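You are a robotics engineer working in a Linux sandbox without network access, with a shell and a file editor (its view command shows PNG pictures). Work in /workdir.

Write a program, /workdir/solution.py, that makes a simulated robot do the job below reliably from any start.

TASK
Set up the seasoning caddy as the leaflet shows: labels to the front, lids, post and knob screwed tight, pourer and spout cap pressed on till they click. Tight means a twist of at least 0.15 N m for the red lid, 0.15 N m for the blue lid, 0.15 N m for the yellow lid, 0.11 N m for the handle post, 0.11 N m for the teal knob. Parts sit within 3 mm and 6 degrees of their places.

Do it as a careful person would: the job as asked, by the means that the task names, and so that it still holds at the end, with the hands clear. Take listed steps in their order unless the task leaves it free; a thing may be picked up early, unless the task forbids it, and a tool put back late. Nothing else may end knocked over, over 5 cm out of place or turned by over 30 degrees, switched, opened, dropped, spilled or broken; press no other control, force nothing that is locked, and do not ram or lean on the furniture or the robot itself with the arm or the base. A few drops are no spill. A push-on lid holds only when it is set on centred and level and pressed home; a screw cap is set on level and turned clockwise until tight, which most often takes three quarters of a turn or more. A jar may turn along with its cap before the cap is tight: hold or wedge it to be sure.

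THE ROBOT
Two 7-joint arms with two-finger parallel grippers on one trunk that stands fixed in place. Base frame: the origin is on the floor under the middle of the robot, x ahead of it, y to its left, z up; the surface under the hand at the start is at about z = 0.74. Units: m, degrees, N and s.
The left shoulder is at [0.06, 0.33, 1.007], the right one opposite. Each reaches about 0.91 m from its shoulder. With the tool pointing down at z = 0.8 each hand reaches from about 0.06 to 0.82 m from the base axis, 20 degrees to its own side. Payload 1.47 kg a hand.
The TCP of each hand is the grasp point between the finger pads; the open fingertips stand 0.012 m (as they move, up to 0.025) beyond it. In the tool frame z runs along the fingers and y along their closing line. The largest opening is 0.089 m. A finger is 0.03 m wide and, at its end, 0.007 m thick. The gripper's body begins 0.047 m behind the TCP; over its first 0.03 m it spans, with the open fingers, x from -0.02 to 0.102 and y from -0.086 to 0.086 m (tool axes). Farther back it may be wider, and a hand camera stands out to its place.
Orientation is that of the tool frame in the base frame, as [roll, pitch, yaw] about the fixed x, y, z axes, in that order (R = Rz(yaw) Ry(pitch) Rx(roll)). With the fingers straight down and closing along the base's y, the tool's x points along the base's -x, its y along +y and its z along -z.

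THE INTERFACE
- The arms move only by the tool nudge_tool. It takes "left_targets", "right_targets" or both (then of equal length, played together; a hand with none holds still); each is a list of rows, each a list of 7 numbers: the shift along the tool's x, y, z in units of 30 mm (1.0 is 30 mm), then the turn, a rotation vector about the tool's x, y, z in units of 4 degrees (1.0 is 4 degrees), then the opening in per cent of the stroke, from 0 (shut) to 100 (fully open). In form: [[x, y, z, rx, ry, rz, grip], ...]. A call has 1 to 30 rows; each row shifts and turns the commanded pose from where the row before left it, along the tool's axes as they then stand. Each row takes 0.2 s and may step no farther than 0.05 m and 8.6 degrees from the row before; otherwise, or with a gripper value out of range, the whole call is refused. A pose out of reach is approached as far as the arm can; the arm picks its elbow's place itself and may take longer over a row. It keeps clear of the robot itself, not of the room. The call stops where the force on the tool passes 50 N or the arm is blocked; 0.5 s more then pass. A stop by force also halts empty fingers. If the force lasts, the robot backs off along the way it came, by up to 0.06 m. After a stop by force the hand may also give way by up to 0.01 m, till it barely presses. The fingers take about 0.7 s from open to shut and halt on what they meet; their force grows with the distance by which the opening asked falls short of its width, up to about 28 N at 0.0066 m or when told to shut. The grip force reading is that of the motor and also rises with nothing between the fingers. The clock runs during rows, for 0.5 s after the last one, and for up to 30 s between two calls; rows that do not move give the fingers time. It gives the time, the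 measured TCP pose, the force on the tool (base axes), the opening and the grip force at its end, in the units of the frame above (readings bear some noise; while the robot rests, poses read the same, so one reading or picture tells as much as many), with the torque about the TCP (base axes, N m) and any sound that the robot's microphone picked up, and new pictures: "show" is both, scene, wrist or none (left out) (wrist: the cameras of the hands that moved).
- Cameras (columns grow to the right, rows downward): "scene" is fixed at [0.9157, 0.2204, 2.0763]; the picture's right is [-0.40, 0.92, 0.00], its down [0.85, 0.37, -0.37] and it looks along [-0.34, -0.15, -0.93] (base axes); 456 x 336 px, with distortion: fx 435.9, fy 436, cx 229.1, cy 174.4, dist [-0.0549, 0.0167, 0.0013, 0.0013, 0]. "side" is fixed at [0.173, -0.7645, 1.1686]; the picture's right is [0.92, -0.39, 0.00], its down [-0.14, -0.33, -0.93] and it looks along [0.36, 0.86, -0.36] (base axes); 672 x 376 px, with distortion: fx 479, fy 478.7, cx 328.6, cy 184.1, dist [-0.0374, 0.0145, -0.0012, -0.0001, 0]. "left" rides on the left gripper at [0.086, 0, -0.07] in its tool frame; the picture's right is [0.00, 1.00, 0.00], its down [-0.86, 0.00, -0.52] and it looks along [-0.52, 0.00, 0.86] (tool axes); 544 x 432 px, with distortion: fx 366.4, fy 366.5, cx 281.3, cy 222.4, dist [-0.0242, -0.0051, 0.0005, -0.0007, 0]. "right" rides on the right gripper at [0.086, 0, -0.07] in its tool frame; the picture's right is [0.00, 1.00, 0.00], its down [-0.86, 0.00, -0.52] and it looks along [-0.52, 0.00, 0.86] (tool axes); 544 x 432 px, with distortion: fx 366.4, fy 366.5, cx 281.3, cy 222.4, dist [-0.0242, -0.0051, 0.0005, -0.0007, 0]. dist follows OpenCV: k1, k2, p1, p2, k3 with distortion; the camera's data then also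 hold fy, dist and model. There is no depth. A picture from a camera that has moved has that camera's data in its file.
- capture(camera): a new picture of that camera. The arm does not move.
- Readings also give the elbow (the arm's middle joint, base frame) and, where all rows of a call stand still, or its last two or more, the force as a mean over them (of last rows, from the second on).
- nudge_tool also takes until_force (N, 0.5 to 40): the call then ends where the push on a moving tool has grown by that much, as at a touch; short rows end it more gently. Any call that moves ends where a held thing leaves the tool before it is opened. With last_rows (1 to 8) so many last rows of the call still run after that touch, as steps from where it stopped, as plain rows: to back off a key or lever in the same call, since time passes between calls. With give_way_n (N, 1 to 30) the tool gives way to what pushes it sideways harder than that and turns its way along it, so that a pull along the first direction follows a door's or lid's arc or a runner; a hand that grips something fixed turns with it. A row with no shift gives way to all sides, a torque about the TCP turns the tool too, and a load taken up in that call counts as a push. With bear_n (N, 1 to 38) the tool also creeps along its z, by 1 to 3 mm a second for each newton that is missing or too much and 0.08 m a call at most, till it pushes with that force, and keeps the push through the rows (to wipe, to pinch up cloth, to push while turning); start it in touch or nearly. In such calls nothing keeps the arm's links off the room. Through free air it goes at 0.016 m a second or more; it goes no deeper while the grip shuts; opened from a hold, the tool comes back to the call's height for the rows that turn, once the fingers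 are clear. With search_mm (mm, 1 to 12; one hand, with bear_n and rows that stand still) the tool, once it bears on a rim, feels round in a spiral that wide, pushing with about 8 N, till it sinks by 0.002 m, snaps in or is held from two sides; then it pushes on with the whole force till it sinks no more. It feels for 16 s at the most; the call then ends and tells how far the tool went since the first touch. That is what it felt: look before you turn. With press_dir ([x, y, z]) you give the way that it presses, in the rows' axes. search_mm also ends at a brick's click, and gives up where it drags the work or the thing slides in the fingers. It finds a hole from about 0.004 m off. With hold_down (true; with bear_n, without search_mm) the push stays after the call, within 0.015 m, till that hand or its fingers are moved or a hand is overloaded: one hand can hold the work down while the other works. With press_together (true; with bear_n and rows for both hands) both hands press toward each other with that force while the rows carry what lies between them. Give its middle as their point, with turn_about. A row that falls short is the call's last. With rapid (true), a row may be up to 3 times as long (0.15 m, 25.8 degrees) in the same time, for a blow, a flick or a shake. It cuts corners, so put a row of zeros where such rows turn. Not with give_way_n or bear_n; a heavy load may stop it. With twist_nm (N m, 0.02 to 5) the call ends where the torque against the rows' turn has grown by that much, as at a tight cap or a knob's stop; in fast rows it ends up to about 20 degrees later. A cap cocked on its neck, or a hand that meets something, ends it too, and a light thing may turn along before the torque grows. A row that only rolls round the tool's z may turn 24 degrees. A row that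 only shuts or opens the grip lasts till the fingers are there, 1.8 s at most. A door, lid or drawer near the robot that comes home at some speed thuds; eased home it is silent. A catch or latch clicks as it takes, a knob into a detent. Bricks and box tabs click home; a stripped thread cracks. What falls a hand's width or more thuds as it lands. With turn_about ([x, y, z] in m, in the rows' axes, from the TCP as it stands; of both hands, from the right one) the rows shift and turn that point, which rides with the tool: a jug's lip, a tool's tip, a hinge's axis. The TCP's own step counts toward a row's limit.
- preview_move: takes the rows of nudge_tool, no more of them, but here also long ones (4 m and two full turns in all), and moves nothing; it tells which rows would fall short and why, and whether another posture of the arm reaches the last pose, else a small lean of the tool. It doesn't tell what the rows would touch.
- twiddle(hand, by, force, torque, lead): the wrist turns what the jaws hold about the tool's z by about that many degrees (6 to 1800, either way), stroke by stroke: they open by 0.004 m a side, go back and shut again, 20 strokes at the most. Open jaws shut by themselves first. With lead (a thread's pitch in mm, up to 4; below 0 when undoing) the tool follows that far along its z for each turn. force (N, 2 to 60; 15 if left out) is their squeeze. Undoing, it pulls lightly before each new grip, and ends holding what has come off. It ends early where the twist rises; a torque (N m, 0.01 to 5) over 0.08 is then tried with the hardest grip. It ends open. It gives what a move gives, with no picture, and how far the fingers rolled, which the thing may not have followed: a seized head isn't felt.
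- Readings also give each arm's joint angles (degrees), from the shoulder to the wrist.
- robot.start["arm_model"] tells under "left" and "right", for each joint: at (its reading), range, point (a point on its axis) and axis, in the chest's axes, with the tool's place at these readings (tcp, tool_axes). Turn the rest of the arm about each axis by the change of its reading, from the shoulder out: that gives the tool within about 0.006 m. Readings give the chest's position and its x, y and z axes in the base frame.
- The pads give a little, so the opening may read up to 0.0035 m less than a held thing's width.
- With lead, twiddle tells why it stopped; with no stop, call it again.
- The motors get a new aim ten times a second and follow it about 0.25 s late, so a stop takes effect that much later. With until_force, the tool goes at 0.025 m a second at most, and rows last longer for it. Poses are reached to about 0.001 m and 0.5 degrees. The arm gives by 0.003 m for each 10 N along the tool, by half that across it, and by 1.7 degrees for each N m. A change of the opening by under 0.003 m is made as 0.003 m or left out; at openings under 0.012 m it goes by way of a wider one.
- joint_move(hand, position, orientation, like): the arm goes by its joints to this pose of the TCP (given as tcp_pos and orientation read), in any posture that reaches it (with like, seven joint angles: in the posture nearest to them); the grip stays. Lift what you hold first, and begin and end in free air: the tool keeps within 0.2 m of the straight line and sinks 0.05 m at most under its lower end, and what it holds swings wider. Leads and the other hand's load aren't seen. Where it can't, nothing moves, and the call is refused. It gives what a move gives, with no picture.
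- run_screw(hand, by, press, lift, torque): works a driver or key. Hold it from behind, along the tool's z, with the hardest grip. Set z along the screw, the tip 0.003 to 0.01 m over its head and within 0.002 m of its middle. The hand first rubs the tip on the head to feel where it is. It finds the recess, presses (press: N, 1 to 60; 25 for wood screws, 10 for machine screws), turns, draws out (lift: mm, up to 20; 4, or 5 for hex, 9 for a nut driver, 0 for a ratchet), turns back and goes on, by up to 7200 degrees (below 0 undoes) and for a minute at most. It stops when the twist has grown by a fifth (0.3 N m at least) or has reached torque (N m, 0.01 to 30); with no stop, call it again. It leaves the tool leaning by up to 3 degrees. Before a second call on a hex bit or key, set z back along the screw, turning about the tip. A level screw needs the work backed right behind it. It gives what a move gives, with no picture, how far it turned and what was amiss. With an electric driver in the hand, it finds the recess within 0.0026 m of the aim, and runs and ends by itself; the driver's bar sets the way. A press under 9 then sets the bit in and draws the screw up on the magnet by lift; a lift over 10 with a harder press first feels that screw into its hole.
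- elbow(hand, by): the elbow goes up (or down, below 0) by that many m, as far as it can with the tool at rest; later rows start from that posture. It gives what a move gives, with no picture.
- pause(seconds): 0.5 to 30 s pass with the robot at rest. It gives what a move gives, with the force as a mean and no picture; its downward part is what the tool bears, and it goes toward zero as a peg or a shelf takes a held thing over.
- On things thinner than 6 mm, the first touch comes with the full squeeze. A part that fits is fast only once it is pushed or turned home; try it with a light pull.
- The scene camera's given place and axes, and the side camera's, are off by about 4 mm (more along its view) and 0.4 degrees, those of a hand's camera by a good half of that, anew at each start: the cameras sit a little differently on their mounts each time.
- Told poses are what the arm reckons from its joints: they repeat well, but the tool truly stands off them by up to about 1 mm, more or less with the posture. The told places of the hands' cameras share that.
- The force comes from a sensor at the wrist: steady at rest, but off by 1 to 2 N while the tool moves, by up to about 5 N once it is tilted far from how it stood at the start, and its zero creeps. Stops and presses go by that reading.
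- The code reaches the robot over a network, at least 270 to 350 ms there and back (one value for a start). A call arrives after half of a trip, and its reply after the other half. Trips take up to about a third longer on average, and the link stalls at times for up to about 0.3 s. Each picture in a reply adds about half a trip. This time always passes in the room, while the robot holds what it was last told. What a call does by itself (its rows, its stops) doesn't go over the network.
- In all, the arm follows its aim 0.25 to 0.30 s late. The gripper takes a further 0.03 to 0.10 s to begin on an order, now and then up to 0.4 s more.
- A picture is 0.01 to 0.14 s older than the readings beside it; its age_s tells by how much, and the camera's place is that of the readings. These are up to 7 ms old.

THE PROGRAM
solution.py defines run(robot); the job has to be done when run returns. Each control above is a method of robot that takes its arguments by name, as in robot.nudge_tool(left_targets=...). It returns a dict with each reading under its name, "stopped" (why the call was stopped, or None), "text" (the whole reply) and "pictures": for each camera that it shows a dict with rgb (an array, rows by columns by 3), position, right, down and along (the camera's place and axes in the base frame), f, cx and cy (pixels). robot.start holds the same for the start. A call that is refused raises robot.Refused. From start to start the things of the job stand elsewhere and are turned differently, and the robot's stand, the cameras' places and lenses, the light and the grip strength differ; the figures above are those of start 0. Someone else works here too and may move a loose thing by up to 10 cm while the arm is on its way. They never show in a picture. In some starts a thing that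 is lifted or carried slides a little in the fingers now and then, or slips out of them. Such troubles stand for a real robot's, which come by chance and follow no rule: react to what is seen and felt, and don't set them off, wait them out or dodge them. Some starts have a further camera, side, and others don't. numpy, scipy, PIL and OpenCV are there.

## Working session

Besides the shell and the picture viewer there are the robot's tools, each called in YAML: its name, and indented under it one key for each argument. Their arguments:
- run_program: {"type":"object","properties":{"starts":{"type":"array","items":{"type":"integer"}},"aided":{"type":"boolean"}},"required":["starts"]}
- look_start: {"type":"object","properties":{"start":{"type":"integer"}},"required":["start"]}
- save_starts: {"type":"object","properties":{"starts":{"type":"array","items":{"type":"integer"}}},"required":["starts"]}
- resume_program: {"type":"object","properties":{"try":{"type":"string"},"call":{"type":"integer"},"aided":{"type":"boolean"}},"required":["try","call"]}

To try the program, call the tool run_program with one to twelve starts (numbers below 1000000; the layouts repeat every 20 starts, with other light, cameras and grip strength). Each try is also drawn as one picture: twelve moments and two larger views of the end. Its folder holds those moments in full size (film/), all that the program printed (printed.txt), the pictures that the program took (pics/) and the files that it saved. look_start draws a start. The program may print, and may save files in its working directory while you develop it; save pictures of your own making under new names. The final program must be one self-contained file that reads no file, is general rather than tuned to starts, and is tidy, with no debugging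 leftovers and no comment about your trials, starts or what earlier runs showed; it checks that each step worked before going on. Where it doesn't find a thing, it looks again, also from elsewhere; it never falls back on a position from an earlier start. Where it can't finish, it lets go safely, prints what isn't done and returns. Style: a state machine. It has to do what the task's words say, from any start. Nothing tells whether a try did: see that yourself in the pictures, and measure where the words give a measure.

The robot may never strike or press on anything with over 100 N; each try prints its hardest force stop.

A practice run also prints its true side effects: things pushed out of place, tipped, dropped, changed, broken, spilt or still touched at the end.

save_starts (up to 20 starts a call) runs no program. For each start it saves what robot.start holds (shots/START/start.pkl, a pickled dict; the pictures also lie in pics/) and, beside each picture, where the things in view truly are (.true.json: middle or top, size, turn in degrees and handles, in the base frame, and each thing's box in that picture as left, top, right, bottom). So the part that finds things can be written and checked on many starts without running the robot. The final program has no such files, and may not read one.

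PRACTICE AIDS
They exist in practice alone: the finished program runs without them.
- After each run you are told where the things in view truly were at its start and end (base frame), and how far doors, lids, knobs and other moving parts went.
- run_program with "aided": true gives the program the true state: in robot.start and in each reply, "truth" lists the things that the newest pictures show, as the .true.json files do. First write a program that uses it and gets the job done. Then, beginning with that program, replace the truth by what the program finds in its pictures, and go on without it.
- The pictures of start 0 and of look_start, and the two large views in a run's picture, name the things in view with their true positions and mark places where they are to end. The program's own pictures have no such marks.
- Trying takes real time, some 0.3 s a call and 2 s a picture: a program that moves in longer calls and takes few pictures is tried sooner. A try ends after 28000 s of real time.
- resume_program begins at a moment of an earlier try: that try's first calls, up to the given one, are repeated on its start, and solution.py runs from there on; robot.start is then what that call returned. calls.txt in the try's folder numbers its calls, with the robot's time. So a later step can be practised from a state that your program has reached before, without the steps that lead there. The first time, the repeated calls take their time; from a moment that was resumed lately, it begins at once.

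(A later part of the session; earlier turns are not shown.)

run_program:
  starts: [212,213,214,215,216,217,218,219,220,221,222,223]

```text
start 212: the program ran to its end; ended at 1452 s after 626 calls; force stops 0; side effects: none; picture: runs/036_start212/film.png
truly, at the start (base frame, m): bamboo caddy base middle [0.52, 0.032, 0.769], turned -82.0 degrees; garlic shaker middle [0.441, 0.509, 0.783], turned -111.0 degrees; sifter top middle [0.327, 0.494, 0.748], turned 82.0 degrees; salt shaker middle [0.391, 0.381, 0.783], turned 20.0 degrees; sifter top middle [0.277, -0.219, 0.748], turned 178.0 degrees; pepper shaker middle [0.567, 0.317, 0.783], turned -160.0 degrees; sifter top middle [0.468, 0.3, 0.748], turned 75.0 degrees; oyster sauce cruet middle [0.496, 0.43, 0.796], turned 101.0 degrees; teal spice spoon middle [0.412, -0.276, 0.802], turned -85.0 degrees; red lid middle [0.402, -0.012, 0.752], turned -98.0 degrees; blue lid middle [0.305, 0.027, 0.752], turned 61.0 degrees; yellow lid middle [0.379, 0.122, 0.752], turned -92.0 degrees; green pourer middle [0.389, -0.079, 0.759], turned -75.0 degrees; black spout cap middle [0.338, -0.12, 0.749], turned -72.0 degrees; handle post middle [0.581, -0.22, 0.811], turned -99.0 degrees; teal knob middle [0.375, -0.18, 0.757], turned -71.0 degrees
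truly, at the end (base frame, m): bamboo caddy base middle [0.52, 0.033, 0.769], turned -82.0 degrees; garlic shaker middle [0.502, 0.156, 0.793], turned -84.0 degrees; sifter top middle [0.512, 0.087, 0.836], turned 88.0 degrees; salt shaker middle [0.512, 0.087, 0.793], turned -84.0 degrees; sifter top middle [0.528, -0.022, 0.836], turned -117.0 degrees; pepper shaker middle [0.528, -0.022, 0.793], turned -84.0 degrees; sifter top middle [0.502, 0.156, 0.836], turned 50.0 degrees; oyster sauce cruet middle [0.539, -0.091, 0.806], turned -82.0 degrees; teal spice spoon middle [0.412, -0.276, 0.802], turned -85.0 degrees; red lid middle [0.502, 0.156, 0.836], turned 69.0 degrees; blue lid middle [0.512, 0.087, 0.836], turned -127.0 degrees; yellow lid middle [0.528, -0.022, 0.836], turned 22.0 degrees; green pourer middle [0.539, -0.091, 0.869], turned -69.0 degrees; black spout cap middle [0.38, -0.008, 0.751], turned 127.0 degrees; handle post middle [0.581, -0.22, 0.811], turned -99.0 degrees; teal knob middle [0.376, -0.181, 0.757], turned -71.0 degrees
Done: salt on the caddy.
Done: pepper on the caddy.
Done: garlic on the caddy.
Done: cruet on the caddy.
Done: sifter on the garlic.
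Done: sifter on the pepper.
Done: sifter on the salt.
Done: red lid on the garlic.
Trouble in 'grasp': the fingers don't have the yellow lid by its width
Done: blue lid on the salt.
Done: yellow lid on the pepper.
Done: pourer on the cruet.
Trouble in 'carry': stopped (right hand): the held thing left the tool; the commanded pose is now the measured one
Trouble in 'feel_in': the cap doesn't go into the pourer
Trouble in 'feel_in': the cap doesn't go into the pourer
Trouble in 'feel_in': the cap doesn't go into the pourer
Trouble in 'feel_in': the cap doesn't go into the pourer
Trouble in 'feel_in': the cap doesn't go into the pourer
Trouble in 'feel_in': the cap doesn't go into the pourer
Not done: cap on the pourer, post on the caddy, knob on the post, spoon on the caddy.

start 213: the program ran to its end; ended at 1355 s after 474 calls; force stops 0; side effects: none; picture: runs/036_start213/film.png
truly, at the start (base frame, m): bamboo caddy base middle [0.468, 0.091, 0.769], turned -84.0 degrees; garlic shaker middle [0.247, 0.299, 0.783], turned 107.0 degrees; sifter top middle [0.318, 0.266, 0.748], turned -47.0 degrees; salt shaker middle [0.519, 0.461, 0.783], turned -12.0 degrees; sifter top middle [0.351, -0.142, 0.748], turned -98.0 degrees; pepper shaker middle [0.354, 0.475, 0.783], turned 15.0 degrees; sifter top middle [0.337, 0.01, 0.748], turned -104.0 degrees; oyster sauce cruet middle [0.31, 0.392, 0.796], turned -33.0 degrees; teal spice spoon middle [0.365, -0.304, 0.802], turned -123.0 degrees; red lid middle [0.247, -0.026, 0.752], turned -24.0 degrees; blue lid middle [0.269, 0.056, 0.752], turned -104.0 degrees; yellow lid middle [0.308, 0.167, 0.752], turned 89.0 degrees; green pourer middle [0.333, -0.078, 0.759], turned 6.0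 degrees; black spout cap middle [0.264, -0.159, 0.751], turned -87.0 degrees; handle post middle [0.526, -0.225, 0.811], turned -75.0 degrees; teal knob middle [0.443, -0.18, 0.757], turned -109.0 degrees
truly, at the end (base frame, m): bamboo caddy base middle [0.469, 0.091, 0.769], turned -84.0 degrees; garlic shaker middle [0.456, 0.215, 0.793], turned -86.0 degrees; sifter top middle [0.456, 0.215, 0.836], turned -73.0 degrees; salt shaker middle [0.463, 0.146, 0.793], turned -86.0 degrees; sifter top middle [0.463, 0.145, 0.836], turned -35.0 degrees; pepper shaker middle [0.474, 0.036, 0.793], turned -86.0 degrees; sifter top middle [0.474, 0.036, 0.836], turned -100.0 degrees; oyster sauce cruet middle [0.482, -0.034, 0.806], turned -84.0 degrees; teal spice spoon middle [0.436, 0.087, 0.827], turned -83.0 degrees; red lid middle [0.456, 0.215, 0.836], turned 117.0 degrees; blue lid middle [0.463, 0.146, 0.836], turned 65.0 degrees; yellow lid middle [0.474, 0.036, 0.836], turned -132.0 degrees; green pourer middle [0.482, -0.034, 0.869], turned 12.0 degrees; black spout cap middle [0.482, -0.034, 0.885], turned -21.0 degrees; handle post middle [0.489, 0.093, 0.841], turned -40.0 degrees; teal knob middle [0.489, 0.093, 0.917], turned -133.0 degrees
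Done: garlic on the caddy.
Done: salt on the caddy.
Done: pepper on the caddy.
Done: cruet on the caddy.
Done: sifter on the pepper.
Done: sifter on the garlic.
Done: sifter on the salt.
Done: blue lid on the salt.
Done: yellow lid on the pepper.
Done: red lid on the garlic.
Done: pourer on the cruet.
Done: cap on the pourer.
Done: post on the caddy.
Done: knob on the post.
Done: spoon on the caddy.
The caddy is set up.

start 214: the program ran to its end; ended at 649 s after 140 calls; force stops 0; side effects: none; picture: runs/036_start214/film.png
truly, at the start (base frame, m): bamboo caddy base middle [0.491, 0.021, 0.769], turned -103.0 degrees; garlic shaker middle [0.275, 0.491, 0.783], turned 47.0 degrees; sifter top middle [0.433, 0.229, 0.748], turned 109.0 degrees; salt shaker middle [0.45, 0.356, 0.783], turned -20.0 degrees; sifter top middle [0.318, -0.017, 0.748], turned -149.0 degrees; pepper shaker middle [0.358, 0.286, 0.783], turned -104.0 degrees; sifter top middle [0.332, 0.132, 0.748], turned 48.0 degrees; oyster sauce cruet middle [0.27, 0.298, 0.796], turned -155.0 degrees; teal spice spoon middle [0.374, -0.307, 0.802], turned -73.0 degrees; red lid middle [0.343, 0.057, 0.752], turned 99.0 degrees; blue lid middle [0.248, 0.04, 0.752], turned -72.0 degrees; yellow lid middle [0.264, 0.206, 0.752], turned -79.0 degrees; green pourer middle [0.352, -0.09, 0.759], turned -94.0 degrees; black spout cap middle [0.244, -0.082, 0.749], turned 145.0 degrees; handle post middle [0.521, -0.229, 0.811], turned -91.0 degrees; teal knob middle [0.333, -0.156, 0.757], turned -91.0 degrees
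truly, at the end (base frame, m): bamboo caddy base middle [0.491, 0.021, 0.769], turned -103.0 degrees; garlic shaker middle [0.28, 0.498, 0.783], turned 47.0 degrees; sifter top middle [0.433, 0.229, 0.748], turned 109.0 degrees; salt shaker middle [0.504, 0.074, 0.793], turned -103.0 degrees; sifter top middle [0.318, -0.017, 0.748], turned -149.0 degrees; pepper shaker middle [0.478, -0.033, 0.793], turned -103.0 degrees; sifter top middle [0.332, 0.132, 0.748], turned 48.0 degrees; oyster sauce cruet middle [0.27, 0.298, 0.796], turned -155.0 degrees; teal spice spoon middle [0.374, -0.307, 0.802], turned -73.0 degrees; red lid middle [0.343, 0.057, 0.752], turned 99.0 degrees; blue lid middle [0.248, 0.04, 0.752], turned -72.0 degrees; yellow lid middle [0.264, 0.206, 0.752], turned -79.0 degrees; green pourer middle [0.352, -0.09, 0.759], turned -94.0 degrees; black spout cap middle [0.244, -0.082, 0.749], turned 145.0 degrees; handle post middle [0.521, -0.229, 0.811], turned -91.0 degrees; teal knob middle [0.333, -0.156, 0.757], turned -91.0 degrees
Done: salt on the caddy.
Done: pepper on the caddy.
Trouble in 'carry': no way on with the garlic
Trouble in 'carry': no way on with the garlic
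Trouble in 'carry': no way on with the garlic
Trouble in 'carry': no way on with the garlic
Trouble in 'carry': no way on with the garlic
Trouble in 'carry': no way on with the garlic
Trouble in 'carry': no way on with the garlic
Trouble in 'carry': no way on with the garlic
Trouble in 'carry': no way on with the garlic
Trouble in 'carry': no way on with the garlic
The left hand stays where it is: the left arm has no clear way back
Not done: garlic on the caddy, cruet on the caddy, sifter on the garlic, sifter on the salt, sifter on the pepper, red lid on the garlic, blue lid on the salt, yellow lid on the pepper, pourer on the cruet, cap on the pourer, post on the caddy, knob on the post, spoon on the caddy.

start 215: the program ran to its end; ended at 1387 s after 513 calls; force stops 0; side effects: none; picture: runs/036_start215/film.png
truly, at the start (base frame, m): bamboo caddy base middle [0.535, 0.051, 0.769], turned -94.0 degrees; garlic shaker middle [0.565, 0.309, 0.783], turned -168.0 degrees; sifter top middle [0.416, 0.429, 0.748], turned 125.0 degrees; salt shaker middle [0.409, 0.264, 0.783], turned 160.0 degrees; sifter top middle [0.51, -0.177, 0.748], turned 169.0 degrees; pepper shaker middle [0.482, 0.326, 0.783], turned 91.0 degrees; sifter top middle [0.327, 0.138, 0.748], turned 116.0 degrees; oyster sauce cruet middle [0.588, 0.417, 0.796], turned 21.0 degrees; teal spice spoon middle [0.465, -0.341, 0.802], turned -72.0 degrees; red lid middle [0.331, -0.094, 0.752], turned -158.0 degrees; blue lid middle [0.405, 0.105, 0.752], turned -174.0 degrees; yellow lid middle [0.323, 0.028, 0.752], turned -92.0 degrees; green pourer middle [0.401, -0.109, 0.759], turned 60.0 degrees; black spout cap middle [0.334, -0.03, 0.751], turned -127.0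 degrees; handle post middle [0.507, -0.245, 0.811], turned -114.0 degrees; teal knob middle [0.31, -0.225, 0.757], turned -101.0 degrees
truly, at the end (base frame, m): bamboo caddy base middle [0.535, 0.051, 0.769], turned -94.0 degrees; garlic shaker middle [0.543, 0.176, 0.793], turned -96.0 degrees; sifter top middle [0.543, 0.175, 0.836], turned 150.0 degrees; salt shaker middle [0.538, 0.106, 0.793], turned -96.0 degrees; sifter top middle [0.532, -0.004, 0.836], turned 158.0 degrees; pepper shaker middle [0.532, -0.004, 0.793], turned -96.0 degrees; sifter top middle [0.538, 0.106, 0.836], turned 82.0 degrees; oyster sauce cruet middle [0.527, -0.074, 0.806], turned -93.0 degrees; teal spice spoon middle [0.502, 0.053, 0.827], turned -93.0 degrees; red lid middle [0.543, 0.176, 0.836], turned 4.0 degrees; blue lid middle [0.538, 0.106, 0.836], turned 19.0 degrees; yellow lid middle [0.532, -0.004, 0.836], turned 128.0 degrees; green pourer middle [0.527, -0.074, 0.869], turned 87.0 degrees; black spout cap middle [0.527, -0.074, 0.885], turned -131.0 degrees; handle post middle [0.555, 0.05, 0.841], turned -120.0 degrees; teal knob middle [0.555, 0.05, 0.917], turned 16.0 degrees
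Done: garlic on the caddy.
Done: salt on the caddy.
Done: pepper on the caddy.
Done: cruet on the caddy.
Done: sifter on the pepper.
Done: sifter on the salt.
Done: sifter on the garlic.
Done: blue lid on the salt.
Done: yellow lid on the pepper.
Done: red lid on the garlic.
Done: pourer on the cruet.
Done: cap on the pourer.
Done: post on the caddy.
Done: knob on the post.
Done: spoon on the caddy.
The caddy is set up.

start 216: the program ran to its end; ended at 1526 s after 568 calls; force stops 0; side effects: none; picture: runs/036_start216/film.png
truly, at the start (base frame, m): bamboo caddy base middle [0.493, -0.033, 0.769], turned 80.0 degrees; garlic shaker middle [0.561, 0.361, 0.783], turned 30.0 degrees; sifter top middle [0.396, 0.292, 0.748], turned 36.0 degrees; salt shaker middle [0.25, 0.229, 0.783], turned 108.0 degrees; sifter top middle [0.366, 0.062, 0.748], turned 173.0 degrees; pepper shaker middle [0.429, 0.374, 0.783], turned -142.0 degrees; sifter top middle [0.413, 0.198, 0.748], turned -100.0 degrees; oyster sauce cruet middle [0.533, 0.245, 0.796], turned 175.0 degrees; teal spice spoon middle [0.388, -0.347, 0.802], turned -129.0 degrees; red lid middle [0.339, -0.016, 0.752], turned -98.0 degrees; blue lid middle [0.326, 0.133, 0.752], turned -73.0 degrees; yellow lid middle [0.273, 0.057, 0.752], turned 157.0 degrees; green pourer middle [0.343, -0.112, 0.759], turned -119.0 degrees; black spout cap middle [0.399, -0.256, 0.751], turned -54.0 degrees; handle post middle [0.47, -0.25, 0.811], turned -78.0 degrees; teal knob middle [0.307, -0.216, 0.757], turned -59.0 degrees
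truly, at the end (base frame, m): bamboo caddy base middle [0.493, -0.033, 0.769], turned 80.0 degrees; garlic shaker middle [0.471, -0.156, 0.793], turned 78.0 degrees; sifter top middle [0.471, -0.156, 0.836], turned -45.0 degrees; salt shaker middle [0.484, -0.087, 0.793], turned 78.0 degrees; sifter top middle [0.503, 0.021, 0.836], turned 161.0 degrees; pepper shaker middle [0.503, 0.021, 0.793], turned 78.0 degrees; sifter top middle [0.484, -0.087, 0.836], turned -144.0 degrees; oyster sauce cruet middle [0.516, 0.091, 0.806], turned 80.0 degrees; teal spice spoon middle [0.528, -0.038, 0.827], turned 82.0 degrees; red lid middle [0.471, -0.156, 0.836], turned 53.0 degrees; blue lid middle [0.484, -0.087, 0.836], turned 50.0 degrees; yellow lid middle [0.503, 0.021, 0.836], turned -18.0 degrees; green pourer middle [0.516, 0.091, 0.869], turned -68.0 degrees; black spout cap middle [0.516, 0.091, 0.885], turned -62.0 degrees; handle post middle [0.473, -0.03, 0.841], turned -58.0 degrees; teal knob middle [0.473, -0.03, 0.917], turned 20.0 degrees
Done: cruet on the caddy.
Done: pepper on the caddy.
Done: salt on the caddy.
Done: garlic on the caddy.
Done: sifter on the pepper.
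Done: sifter on the salt.
Done: sifter on the garlic.
Done: red lid on the garlic.
Done: yellow lid on the pepper.
Done: blue lid on the salt.
Done: pourer on the cruet.
Done: cap on the pourer.
Done: post on the caddy.
Done: knob on the post.
Trouble in 'grasp': stopped in row 6 (right hand): the held thing left the tool; the commanded pose is now the measured one
The spoon sits the wrong way, so it is taken out again.
Done: spoon on the caddy.
The caddy is set up.

start 217: the program ran to its end; ended at 1539 s after 603 calls; force stops 0; side effects: none; picture: runs/036_start217/film.png
truly, at the start (base frame, m): bamboo caddy base middle [0.647, 0.008, 0.769], turned -80.0 degrees; garlic shaker middle [0.452, 0.193, 0.783], turned -31.0 degrees; sifter top middle [0.413, -0.191, 0.748], turned 60.0 degrees; salt shaker middle [0.407, 0.454, 0.783], turned -28.0 degrees; sifter top middle [0.504, 0.096, 0.748], turned 80.0 degrees; pepper shaker middle [0.428, 0.359, 0.783], turned -134.0 degrees; sifter top middle [0.628, -0.351, 0.748], turned 13.0 degrees; oyster sauce cruet middle [0.58, 0.255, 0.796], turned 30.0 degrees; teal spice spoon middle [0.44, -0.364, 0.802], turned -128.0 degrees; red lid middle [0.509, -0.018, 0.752], turned -57.0 degrees; blue lid middle [0.43, -0.008, 0.752], turned -108.0 degrees; yellow lid middle [0.438, 0.096, 0.752], turned -86.0 degrees; green pourer middle [0.516, -0.129, 0.759], turned -108.0 degrees; black spout cap middle [0.459, -0.096, 0.749], turned 107.0 degrees; handle post middle [0.564, -0.195, 0.811], turned -116.0 degrees; teal knob middle [0.48, -0.269, 0.757], turned -118.0 degrees
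truly, at the end (base frame, m): bamboo caddy base middle [0.647, 0.008, 0.769], turned -80.0 degrees; garlic shaker middle [0.626, 0.131, 0.793], turned -82.0 degrees; sifter top middle [0.657, -0.046, 0.836], turned 130.0 degrees; salt shaker middle [0.638, 0.062, 0.793], turned -82.0 degrees; sifter top middle [0.626, 0.131, 0.836], turned 55.0 degrees; pepper shaker middle [0.657, -0.046, 0.793], turned -82.0 degrees; sifter top middle [0.638, 0.062, 0.836], turned 19.0 degrees; oyster sauce cruet middle [0.669, -0.116, 0.806], turned -80.0 degrees; teal spice spoon middle [0.615, 0.003, 0.827], turned -80.0 degrees; red lid middle [0.626, 0.131, 0.836], turned 118.0 degrees; blue lid middle [0.638, 0.062, 0.836], turned 37.0 degrees; yellow lid middle [0.657, -0.046, 0.836], turned 29.0 degrees; green pourer middle [0.669, -0.116, 0.869], turned -159.0 degrees; black spout cap middle [0.669, -0.116, 0.885], turned -80.0 degrees; handle post middle [0.667, 0.011, 0.841], turned -106.0 degrees; teal knob middle [0.667, 0.011, 0.917], turned -139.0 degrees
Trouble in 'grasp': stopped in row 9 (left hand): the held thing left the tool; the commanded pose is now the measured one
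Done: cruet on the caddy.
Done: salt on the caddy.
Done: pepper on the caddy.
Done: garlic on the caddy.
Done: sifter on the garlic.
Done: sifter on the pepper.
Done: sifter on the salt.
Done: red lid on the garlic.
Done: blue lid on the salt.
Done: yellow lid on the pepper.
Done: pourer on the cruet.
Done: cap on the pourer.
Done: post on the caddy.
Done: knob on the post.
Done: spoon on the caddy.
The caddy is set up.

start 218: the program ran to its end; ended at 1500 s after 549 calls; force stops 0; side effects: none; picture: runs/036_start218/film.png
truly, at the start (base frame, m): bamboo caddy base middle [0.586, 0.172, 0.769], turned -71.0 degrees; garlic shaker middle [0.427, 0.31, 0.783], turned 74.0 degrees; sifter top middle [0.459, -0.23, 0.748], turned 67.0 degrees; salt shaker middle [0.438, 0.494, 0.783], turned -3.0 degrees; sifter top middle [0.44, 0.079, 0.748], turned 52.0 degrees; pepper shaker middle [0.476, 0.417, 0.783], turned 177.0 degrees; sifter top middle [0.537, -0.167, 0.748], turned -27.0 degrees; oyster sauce cruet middle [0.68, 0.441, 0.796], turned 52.0 degrees; teal spice spoon middle [0.363, -0.25, 0.802], turned -98.0 degrees; red lid middle [0.343, 0.026, 0.752], turned -77.0 degrees; blue lid middle [0.377, 0.136, 0.752], turned -93.0 degrees; yellow lid middle [0.385, 0.21, 0.752], turned 151.0 degrees; green pourer middle [0.452, -0.048, 0.759], turned 12.0 degrees; black spout cap middle [0.39, -0.1, 0.749], turned 178.0 degrees; handle post middle [0.613, -0.063, 0.811], turned -91.0 degrees; teal knob middle [0.533, -0.046, 0.757], turned 154.0 degrees
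truly, at the end (base frame, m): bamboo caddy base middle [0.586, 0.172, 0.769], turned -71.0 degrees; garlic shaker middle [0.546, 0.291, 0.793], turned -74.0 degrees; sifter top middle [0.546, 0.29, 0.836], turned 56.0 degrees; salt shaker middle [0.568, 0.224, 0.793], turned -74.0 degrees; sifter top middle [0.603, 0.12, 0.836], turned 60.0 degrees; pepper shaker middle [0.603, 0.12, 0.793], turned -74.0 degrees; sifter top middle [0.568, 0.224, 0.836], turned -10.0 degrees; oyster sauce cruet middle [0.625, 0.054, 0.806], turned -71.0 degrees; teal spice spoon middle [0.554, 0.163, 0.827], turned -71.0 degrees; red lid middle [0.546, 0.291, 0.836], turned 137.0 degrees; blue lid middle [0.568, 0.224, 0.836], turned 57.0 degrees; yellow lid middle [0.603, 0.12, 0.836], turned -87.0 degrees; green pourer middle [0.625, 0.054, 0.869], turned 31.0 degrees; black spout cap middle [0.625, 0.054, 0.885], turned 78.0 degrees; handle post middle [0.605, 0.179, 0.841], turned -43.0 degrees; teal knob middle [0.605, 0.179, 0.917], turned -158.0 degrees
Done: garlic on the caddy.
Done: pepper on the caddy.
Done: cruet on the caddy.
Done: salt on the caddy.
Done: sifter on the pepper.
Done: sifter on the salt.
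Done: sifter on the garlic.
Done: blue lid on the salt.
Done: yellow lid on the pepper.
Done: red lid on the garlic.
Done: pourer on the cruet.
Done: cap on the pourer.
Done: post on the caddy.
Done: knob on the post.
Done: spoon on the caddy.
The caddy is set up.

start 219: the program ran to its end; ended at 1352 s after 524 calls; force stops 0; side effects: none; picture: runs/036_start219/film.png
truly, at the start (base frame, m): bamboo caddy base middle [0.495, 0.085, 0.769], turned 89.0 degrees; garlic shaker middle [0.292, 0.269, 0.783], turned 85.0 degrees; sifter top middle [0.357, 0.207, 0.748], turned -151.0 degrees; salt shaker middle [0.231, 0.342, 0.783], turned -58.0 degrees; sifter top middle [0.33, 0.36, 0.748], turned 76.0 degrees; pepper shaker middle [0.529, 0.337, 0.783], turned -84.0 degrees; sifter top middle [0.375, -0.011, 0.748], turned 1.0 degrees; oyster sauce cruet middle [0.406, 0.31, 0.796], turned -58.0 degrees; teal spice spoon middle [0.39, -0.295, 0.802], turned -67.0 degrees; red lid middle [0.277, 0.051, 0.752], turned -79.0 degrees; blue lid middle [0.3, 0.122, 0.752], turned -91.0 degrees; yellow lid middle [0.282, 0.203, 0.752], turned -87.0 degrees; green pourer middle [0.37, -0.074, 0.759], turned -68.0 degrees; black spout cap middle [0.33, 0.041, 0.751], turned -115.0 degrees; handle post middle [0.43, -0.184, 0.811], turned -58.0 degrees; teal knob middle [0.269, -0.111, 0.757], turned -85.0 degrees
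truly, at the end (base frame, m): bamboo caddy base middle [0.495, 0.084, 0.769], turned 89.0 degrees; garlic shaker middle [0.492, -0.041, 0.793], turned 87.0 degrees; sifter top middle [0.496, 0.14, 0.836], turned -158.0 degrees; salt shaker middle [0.494, 0.029, 0.793], turned 87.0 degrees; sifter top middle [0.494, 0.029, 0.836], turned 11.0 degrees; pepper shaker middle [0.496, 0.139, 0.793], turned 87.0 degrees; sifter top middle [0.492, -0.04, 0.836], turned 7.0 degrees; oyster sauce cruet middle [0.498, 0.209, 0.806], turned 89.0 degrees; teal spice spoon middle [0.528, 0.084, 0.827], turned 89.0 degrees; red lid middle [0.492, -0.041, 0.836], turned 114.0 degrees; blue lid middle [0.494, 0.029, 0.836], turned 42.0 degrees; yellow lid middle [0.496, 0.139, 0.836], turned 107.0 degrees; green pourer middle [0.498, 0.209, 0.869], turned -10.0 degrees; black spout cap middle [0.498, 0.209, 0.885], turned -146.0 degrees; handle post middle [0.475, 0.085, 0.841], turned 0.0 degrees; teal knob middle [0.475, 0.085, 0.917], turned -26.0 degrees
Done: cruet on the caddy.
Done: pepper on the caddy.
Done: garlic on the caddy.
Done: salt on the caddy.
Done: sifter on the garlic.
Done: sifter on the pepper.
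Done: sifter on the salt.
Done: blue lid on the salt.
Done: yellow lid on the pepper.
Done: red lid on the garlic.
Done: pourer on the cruet.
Done: cap on the pourer.
Done: post on the caddy.
Done: knob on the post.
Done: spoon on the caddy.
The caddy is set up.

start 220: the program ran to its end; ended at 1418 s after 526 calls; force stops 0; side effects: none; picture: runs/036_start220/film.png
truly, at the start (base frame, m): bamboo caddy base middle [0.631, 0.003, 0.769], turned -91.0 degrees; garlic shaker middle [0.404, 0.266, 0.783], turned 2.0 degrees; sifter top middle [0.494, 0.294, 0.748], turned -67.0 degrees; salt shaker middle [0.53, 0.221, 0.783], turned 51.0 degrees; sifter top middle [0.521, -0.037, 0.748], turned 5.0 degrees; pepper shaker middle [0.502, 0.423, 0.783], turned -24.0 degrees; sifter top middle [0.461, -0.206, 0.748], turned -143.0 degrees; oyster sauce cruet middle [0.629, 0.253, 0.796], turned -1.0 degrees; teal spice spoon middle [0.521, -0.386, 0.802], turned -115.0 degrees; red lid middle [0.454, -0.076, 0.752], turned -128.0 degrees; blue lid middle [0.444, -0.001, 0.752], turned -115.0 degrees; yellow lid middle [0.472, 0.101, 0.752], turned 63.0 degrees; green pourer middle [0.585, -0.201, 0.759], turned 55.0 degrees; black spout cap middle [0.515, -0.174, 0.751], turned -69.0 degrees; handle post middle [0.535, -0.123, 0.811], turned -72.0 degrees; teal knob middle [0.58, -0.268, 0.757], turned 10.0 degrees
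truly, at the end (base frame, m): bamboo caddy base middle [0.631, 0.003, 0.769], turned -91.0 degrees; garlic shaker middle [0.634, 0.128, 0.793], turned -94.0 degrees; sifter top middle [0.634, 0.128, 0.836], turned -34.0 degrees; salt shaker middle [0.632, 0.058, 0.793], turned -94.0 degrees; sifter top middle [0.63, -0.052, 0.836], turned -31.0 degrees; pepper shaker middle [0.63, -0.052, 0.793], turned -94.0 degrees; sifter top middle [0.632, 0.058, 0.836], turned -23.0 degrees; oyster sauce cruet middle [0.629, -0.122, 0.806], turned -91.0 degrees; teal spice spoon middle [0.598, 0.003, 0.827], turned -91.0 degrees; red lid middle [0.634, 0.128, 0.836], turned 86.0 degrees; blue lid middle [0.632, 0.058, 0.836], turned 79.0 degrees; yellow lid middle [0.63, -0.052, 0.836], turned 167.0 degrees; green pourer middle [0.629, -0.122, 0.869], turned 55.0 degrees; black spout cap middle [0.629, -0.122, 0.885], turned -101.0 degrees; handle post middle [0.651, 0.003, 0.841], turned -103.0 degrees; teal knob middle [0.651, 0.003, 0.917], turned 39.0 degrees
Done: salt on the caddy.
Done: garlic on the caddy.
Done: cruet on the caddy.
Done: pepper on the caddy.
Done: sifter on the pepper.
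Done: sifter on the garlic.
Done: sifter on the salt.
Done: blue lid on the salt.
Done: yellow lid on the pepper.
Done: red lid on the garlic.
Done: pourer on the cruet.
Done: cap on the pourer.
Done: post on the caddy.
Done: knob on the post.
The spoon sits the wrong way, so it is taken out again.
Done: spoon on the caddy.
The caddy is set up.

start 221: the program ran to its end; ended at 1442 s after 531 calls; force stops 0; side effects: none; picture: runs/036_start221/film.png
truly, at the start (base frame, m): bamboo caddy base middle [0.498, 0.049, 0.769], turned 93.0 degrees; garlic shaker middle [0.307, 0.164, 0.783], turned 80.0 degrees; sifter top middle [0.647, 0.263, 0.748], turned -164.0 degrees; salt shaker middle [0.413, 0.351, 0.783], turned -154.0 degrees; sifter top middle [0.608, 0.128, 0.748], turned 142.0 degrees; pepper shaker middle [0.388, 0.152, 0.783], turned -106.0 degrees; sifter top middle [0.3, -0.237, 0.748], turned 111.0 degrees; oyster sauce cruet middle [0.328, 0.359, 0.796], turned 159.0 degrees; teal spice spoon middle [0.319, -0.316, 0.802], turned -71.0 degrees; red lid middle [0.462, -0.207, 0.752], turned 5.0 degrees; blue lid middle [0.333, 0.005, 0.752], turned -66.0 degrees; yellow lid middle [0.344, 0.079, 0.752], turned -73.0 degrees; green pourer middle [0.409, -0.146, 0.759], turned -94.0 degrees; black spout cap middle [0.403, -0.1, 0.751], turned -104.0 degrees; handle post middle [0.603, -0.223, 0.811], turned -73.0 degrees; teal knob middle [0.365, -0.226, 0.757], turned -113.0 degrees
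truly, at the end (base frame, m): bamboo caddy base middle [0.498, 0.049, 0.769], turned 93.0 degrees; garlic shaker middle [0.505, -0.076, 0.793], turned 91.0 degrees; sifter top middle [0.501, -0.006, 0.836], turned -166.0 degrees; salt shaker middle [0.501, -0.006, 0.793], turned 91.0 degrees; sifter top middle [0.495, 0.104, 0.836], turned 110.0 degrees; pepper shaker middle [0.495, 0.104, 0.793], turned 91.0 degrees; sifter top middle [0.505, -0.075, 0.836], turned 83.0 degrees; oyster sauce cruet middle [0.492, 0.174, 0.806], turned 94.0 degrees; teal spice spoon middle [0.532, 0.051, 0.827], turned 93.0 degrees; red lid middle [0.505, -0.076, 0.836], turned -156.0 degrees; blue lid middle [0.501, -0.006, 0.836], turned 131.0 degrees; yellow lid middle [0.495, 0.104, 0.836], turned 92.0 degrees; green pourer middle [0.492, 0.174, 0.869], turned -59.0 degrees; black spout cap middle [0.492, 0.174, 0.885], turned -70.0 degrees; handle post middle [0.478, 0.048, 0.841], turned -70.0 degrees; teal knob middle [0.478, 0.048, 0.917], turned -50.0 degrees
Done: pepper on the caddy.
Done: cruet on the caddy.
Done: garlic on the caddy.
Done: salt on the caddy.
Done: sifter on the pepper.
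Done: sifter on the garlic.
Done: sifter on the salt.
Done: red lid on the garlic.
Done: yellow lid on the pepper.
Done: blue lid on the salt.
Done: pourer on the cruet.
Done: cap on the pourer.
Done: post on the caddy.
Done: knob on the post.
The spoon sits the wrong way, so it is taken out again.
Done: spoon on the caddy.
The caddy is set up.

start 222: the program ran to its end; ended at 1634 s after 617 calls; force stops 0; side effects: none; picture: runs/036_start222/film.png
truly, at the start (base frame, m): bamboo caddy base middle [0.656, -0.044, 0.769], turned -91.0 degrees; garlic shaker middle [0.616, 0.2, 0.783], turned -138.0 degrees; sifter top middle [0.554, -0.01, 0.748], turned 88.0 degrees; salt shaker middle [0.518, 0.298, 0.783], turned -62.0 degrees; sifter top middle [0.352, -0.038, 0.748], turned -75.0 degrees; pepper shaker middle [0.445, 0.385, 0.783], turned 156.0 degrees; sifter top middle [0.542, 0.121, 0.748], turned 5.0 degrees; oyster sauce cruet middle [0.735, 0.331, 0.796], turned 48.0 degrees; teal spice spoon middle [0.481, -0.313, 0.802], turned -95.0 degrees; red lid middle [0.412, -0.04, 0.752], turned -90.0 degrees; blue lid middle [0.486, 0.005, 0.752], turned -118.0 degrees; yellow lid middle [0.466, 0.125, 0.752], turned -65.0 degrees; green pourer middle [0.517, -0.151, 0.759], turned 160.0 degrees; black spout cap middle [0.548, -0.069, 0.749], turned 10.0 degrees; handle post middle [0.626, -0.277, 0.811], turned -75.0 degrees; teal knob middle [0.45, -0.23, 0.757], turned -79.0 degrees
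truly, at the end (base frame, m): bamboo caddy base middle [0.657, -0.044, 0.769], turned -91.0 degrees; garlic shaker middle [0.66, 0.081, 0.793], turned -93.0 degrees; sifter top middle [0.658, 0.011, 0.836], turned 79.0 degrees; salt shaker middle [0.658, 0.011, 0.793], turned -93.0 degrees; sifter top middle [0.656, -0.099, 0.836], turned -49.0 degrees; pepper shaker middle [0.656, -0.099, 0.793], turned -94.0 degrees; sifter top middle [0.66, 0.081, 0.836], turned -27.0 degrees; oyster sauce cruet middle [0.654, -0.168, 0.806], turned -91.0 degrees; teal spice spoon middle [0.624, -0.044, 0.827], turned -91.0 degrees; red lid middle [0.66, 0.081, 0.836], turned 45.0 degrees; blue lid middle [0.658, 0.011, 0.836], turned 47.0 degrees; yellow lid middle [0.656, -0.099, 0.836], turned 67.0 degrees; green pourer middle [0.654, -0.168, 0.869], turned -172.0 degrees; black spout cap middle [0.654, -0.168, 0.885], turned -74.0 degrees; handle post middle [0.677, -0.044, 0.841], turned -17.0 degrees; teal knob middle [0.677, -0.044, 0.917], turned -20.0 degrees
Trouble in 'grasp': stopped in row 6 (left hand): the held thing left the tool; the commanded pose is now the measured one
Done: salt on the caddy.
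Done: cruet on the caddy.
Done: pepper on the caddy.
Done: garlic on the caddy.
Done: sifter on the salt.
Done: sifter on the garlic.
Done: sifter on the pepper.
Done: blue lid on the salt.
Done: red lid on the garlic.
Done: yellow lid on the pepper.
Done: pourer on the cruet.
Done: cap on the pourer.
Done: post on the caddy.
Done: knob on the post.
Done: spoon on the caddy.
The caddy is set up.

start 223: the program ran to its end; ended at 1398 s after 512 calls; force stops 0; side effects: none; picture: runs/036_start223/film.png
truly, at the start (base frame, m): bamboo caddy base middle [0.529, 0.061, 0.769], turned -83.0 degrees; garlic shaker middle [0.322, 0.423, 0.783], turned -124.0 degrees; sifter top middle [0.589, 0.275, 0.748], turned 102.0 degrees; salt shaker middle [0.406, 0.132, 0.783], turned -93.0 degrees; sifter top middle [0.354, -0.158, 0.748], turned -123.0 degrees; pepper shaker middle [0.37, 0.33, 0.783], turned 119.0 degrees; sifter top middle [0.459, 0.272, 0.748], turned 155.0 degrees; oyster sauce cruet middle [0.529, 0.39, 0.796], turned -81.0 degrees; teal spice spoon middle [0.304, -0.303, 0.802], turned -83.0 degrees; red lid middle [0.299, -0.006, 0.752], turned -117.0 degrees; blue lid middle [0.304, 0.104, 0.752], turned -92.0 degrees; yellow lid middle [0.297, 0.192, 0.752], turned -22.0 degrees; green pourer middle [0.406, -0.034, 0.759], turned -117.0 degrees; black spout cap middle [0.453, -0.198, 0.751], turned -123.0 degrees; handle post middle [0.541, -0.137, 0.811], turned -111.0 degrees; teal knob middle [0.537, -0.258, 0.757], turned -82.0 degrees
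truly, at the end (base frame, m): bamboo caddy base middle [0.529, 0.061, 0.769], turned -83.0 degrees; garlic shaker middle [0.515, 0.185, 0.793], turned -86.0 degrees; sifter top middle [0.523, 0.116, 0.836], turned 74.0 degrees; salt shaker middle [0.523, 0.116, 0.793], turned -86.0 degrees; sifter top middle [0.536, 0.006, 0.836], turned -87.0 degrees; pepper shaker middle [0.536, 0.006, 0.793], turned -86.0 degrees; sifter top middle [0.514, 0.186, 0.836], turned 160.0 degrees; oyster sauce cruet middle [0.545, -0.063, 0.806], turned -83.0 degrees; teal spice spoon middle [0.496, 0.057, 0.827], turned -83.0 degrees; red lid middle [0.515, 0.185, 0.836], turned 56.0 degrees; blue lid middle [0.523, 0.116, 0.836], turned 77.0 degrees; yellow lid middle [0.536, 0.006, 0.836], turned 149.0 degrees; green pourer middle [0.545, -0.063, 0.869], turned -139.0 degrees; black spout cap middle [0.545, -0.063, 0.885], turned -86.0 degrees; handle post middle [0.549, 0.063, 0.841], turned -104.0 degrees; teal knob middle [0.549, 0.063, 0.917], turned -75.0 degrees
Done: salt on the caddy.
Done: garlic on the caddy.
Done: pepper on the caddy.
Done: cruet on the caddy.
Done: sifter on the garlic.
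Done: sifter on the salt.
Done: sifter on the pepper.
Done: blue lid on the salt.
Done: red lid on the garlic.
Done: yellow lid on the pepper.
Done: pourer on the cruet.
Done: cap on the pourer.
Done: post on the caddy.
Done: knob on the post.
Done: spoon on the caddy.
The caddy is set up.
```

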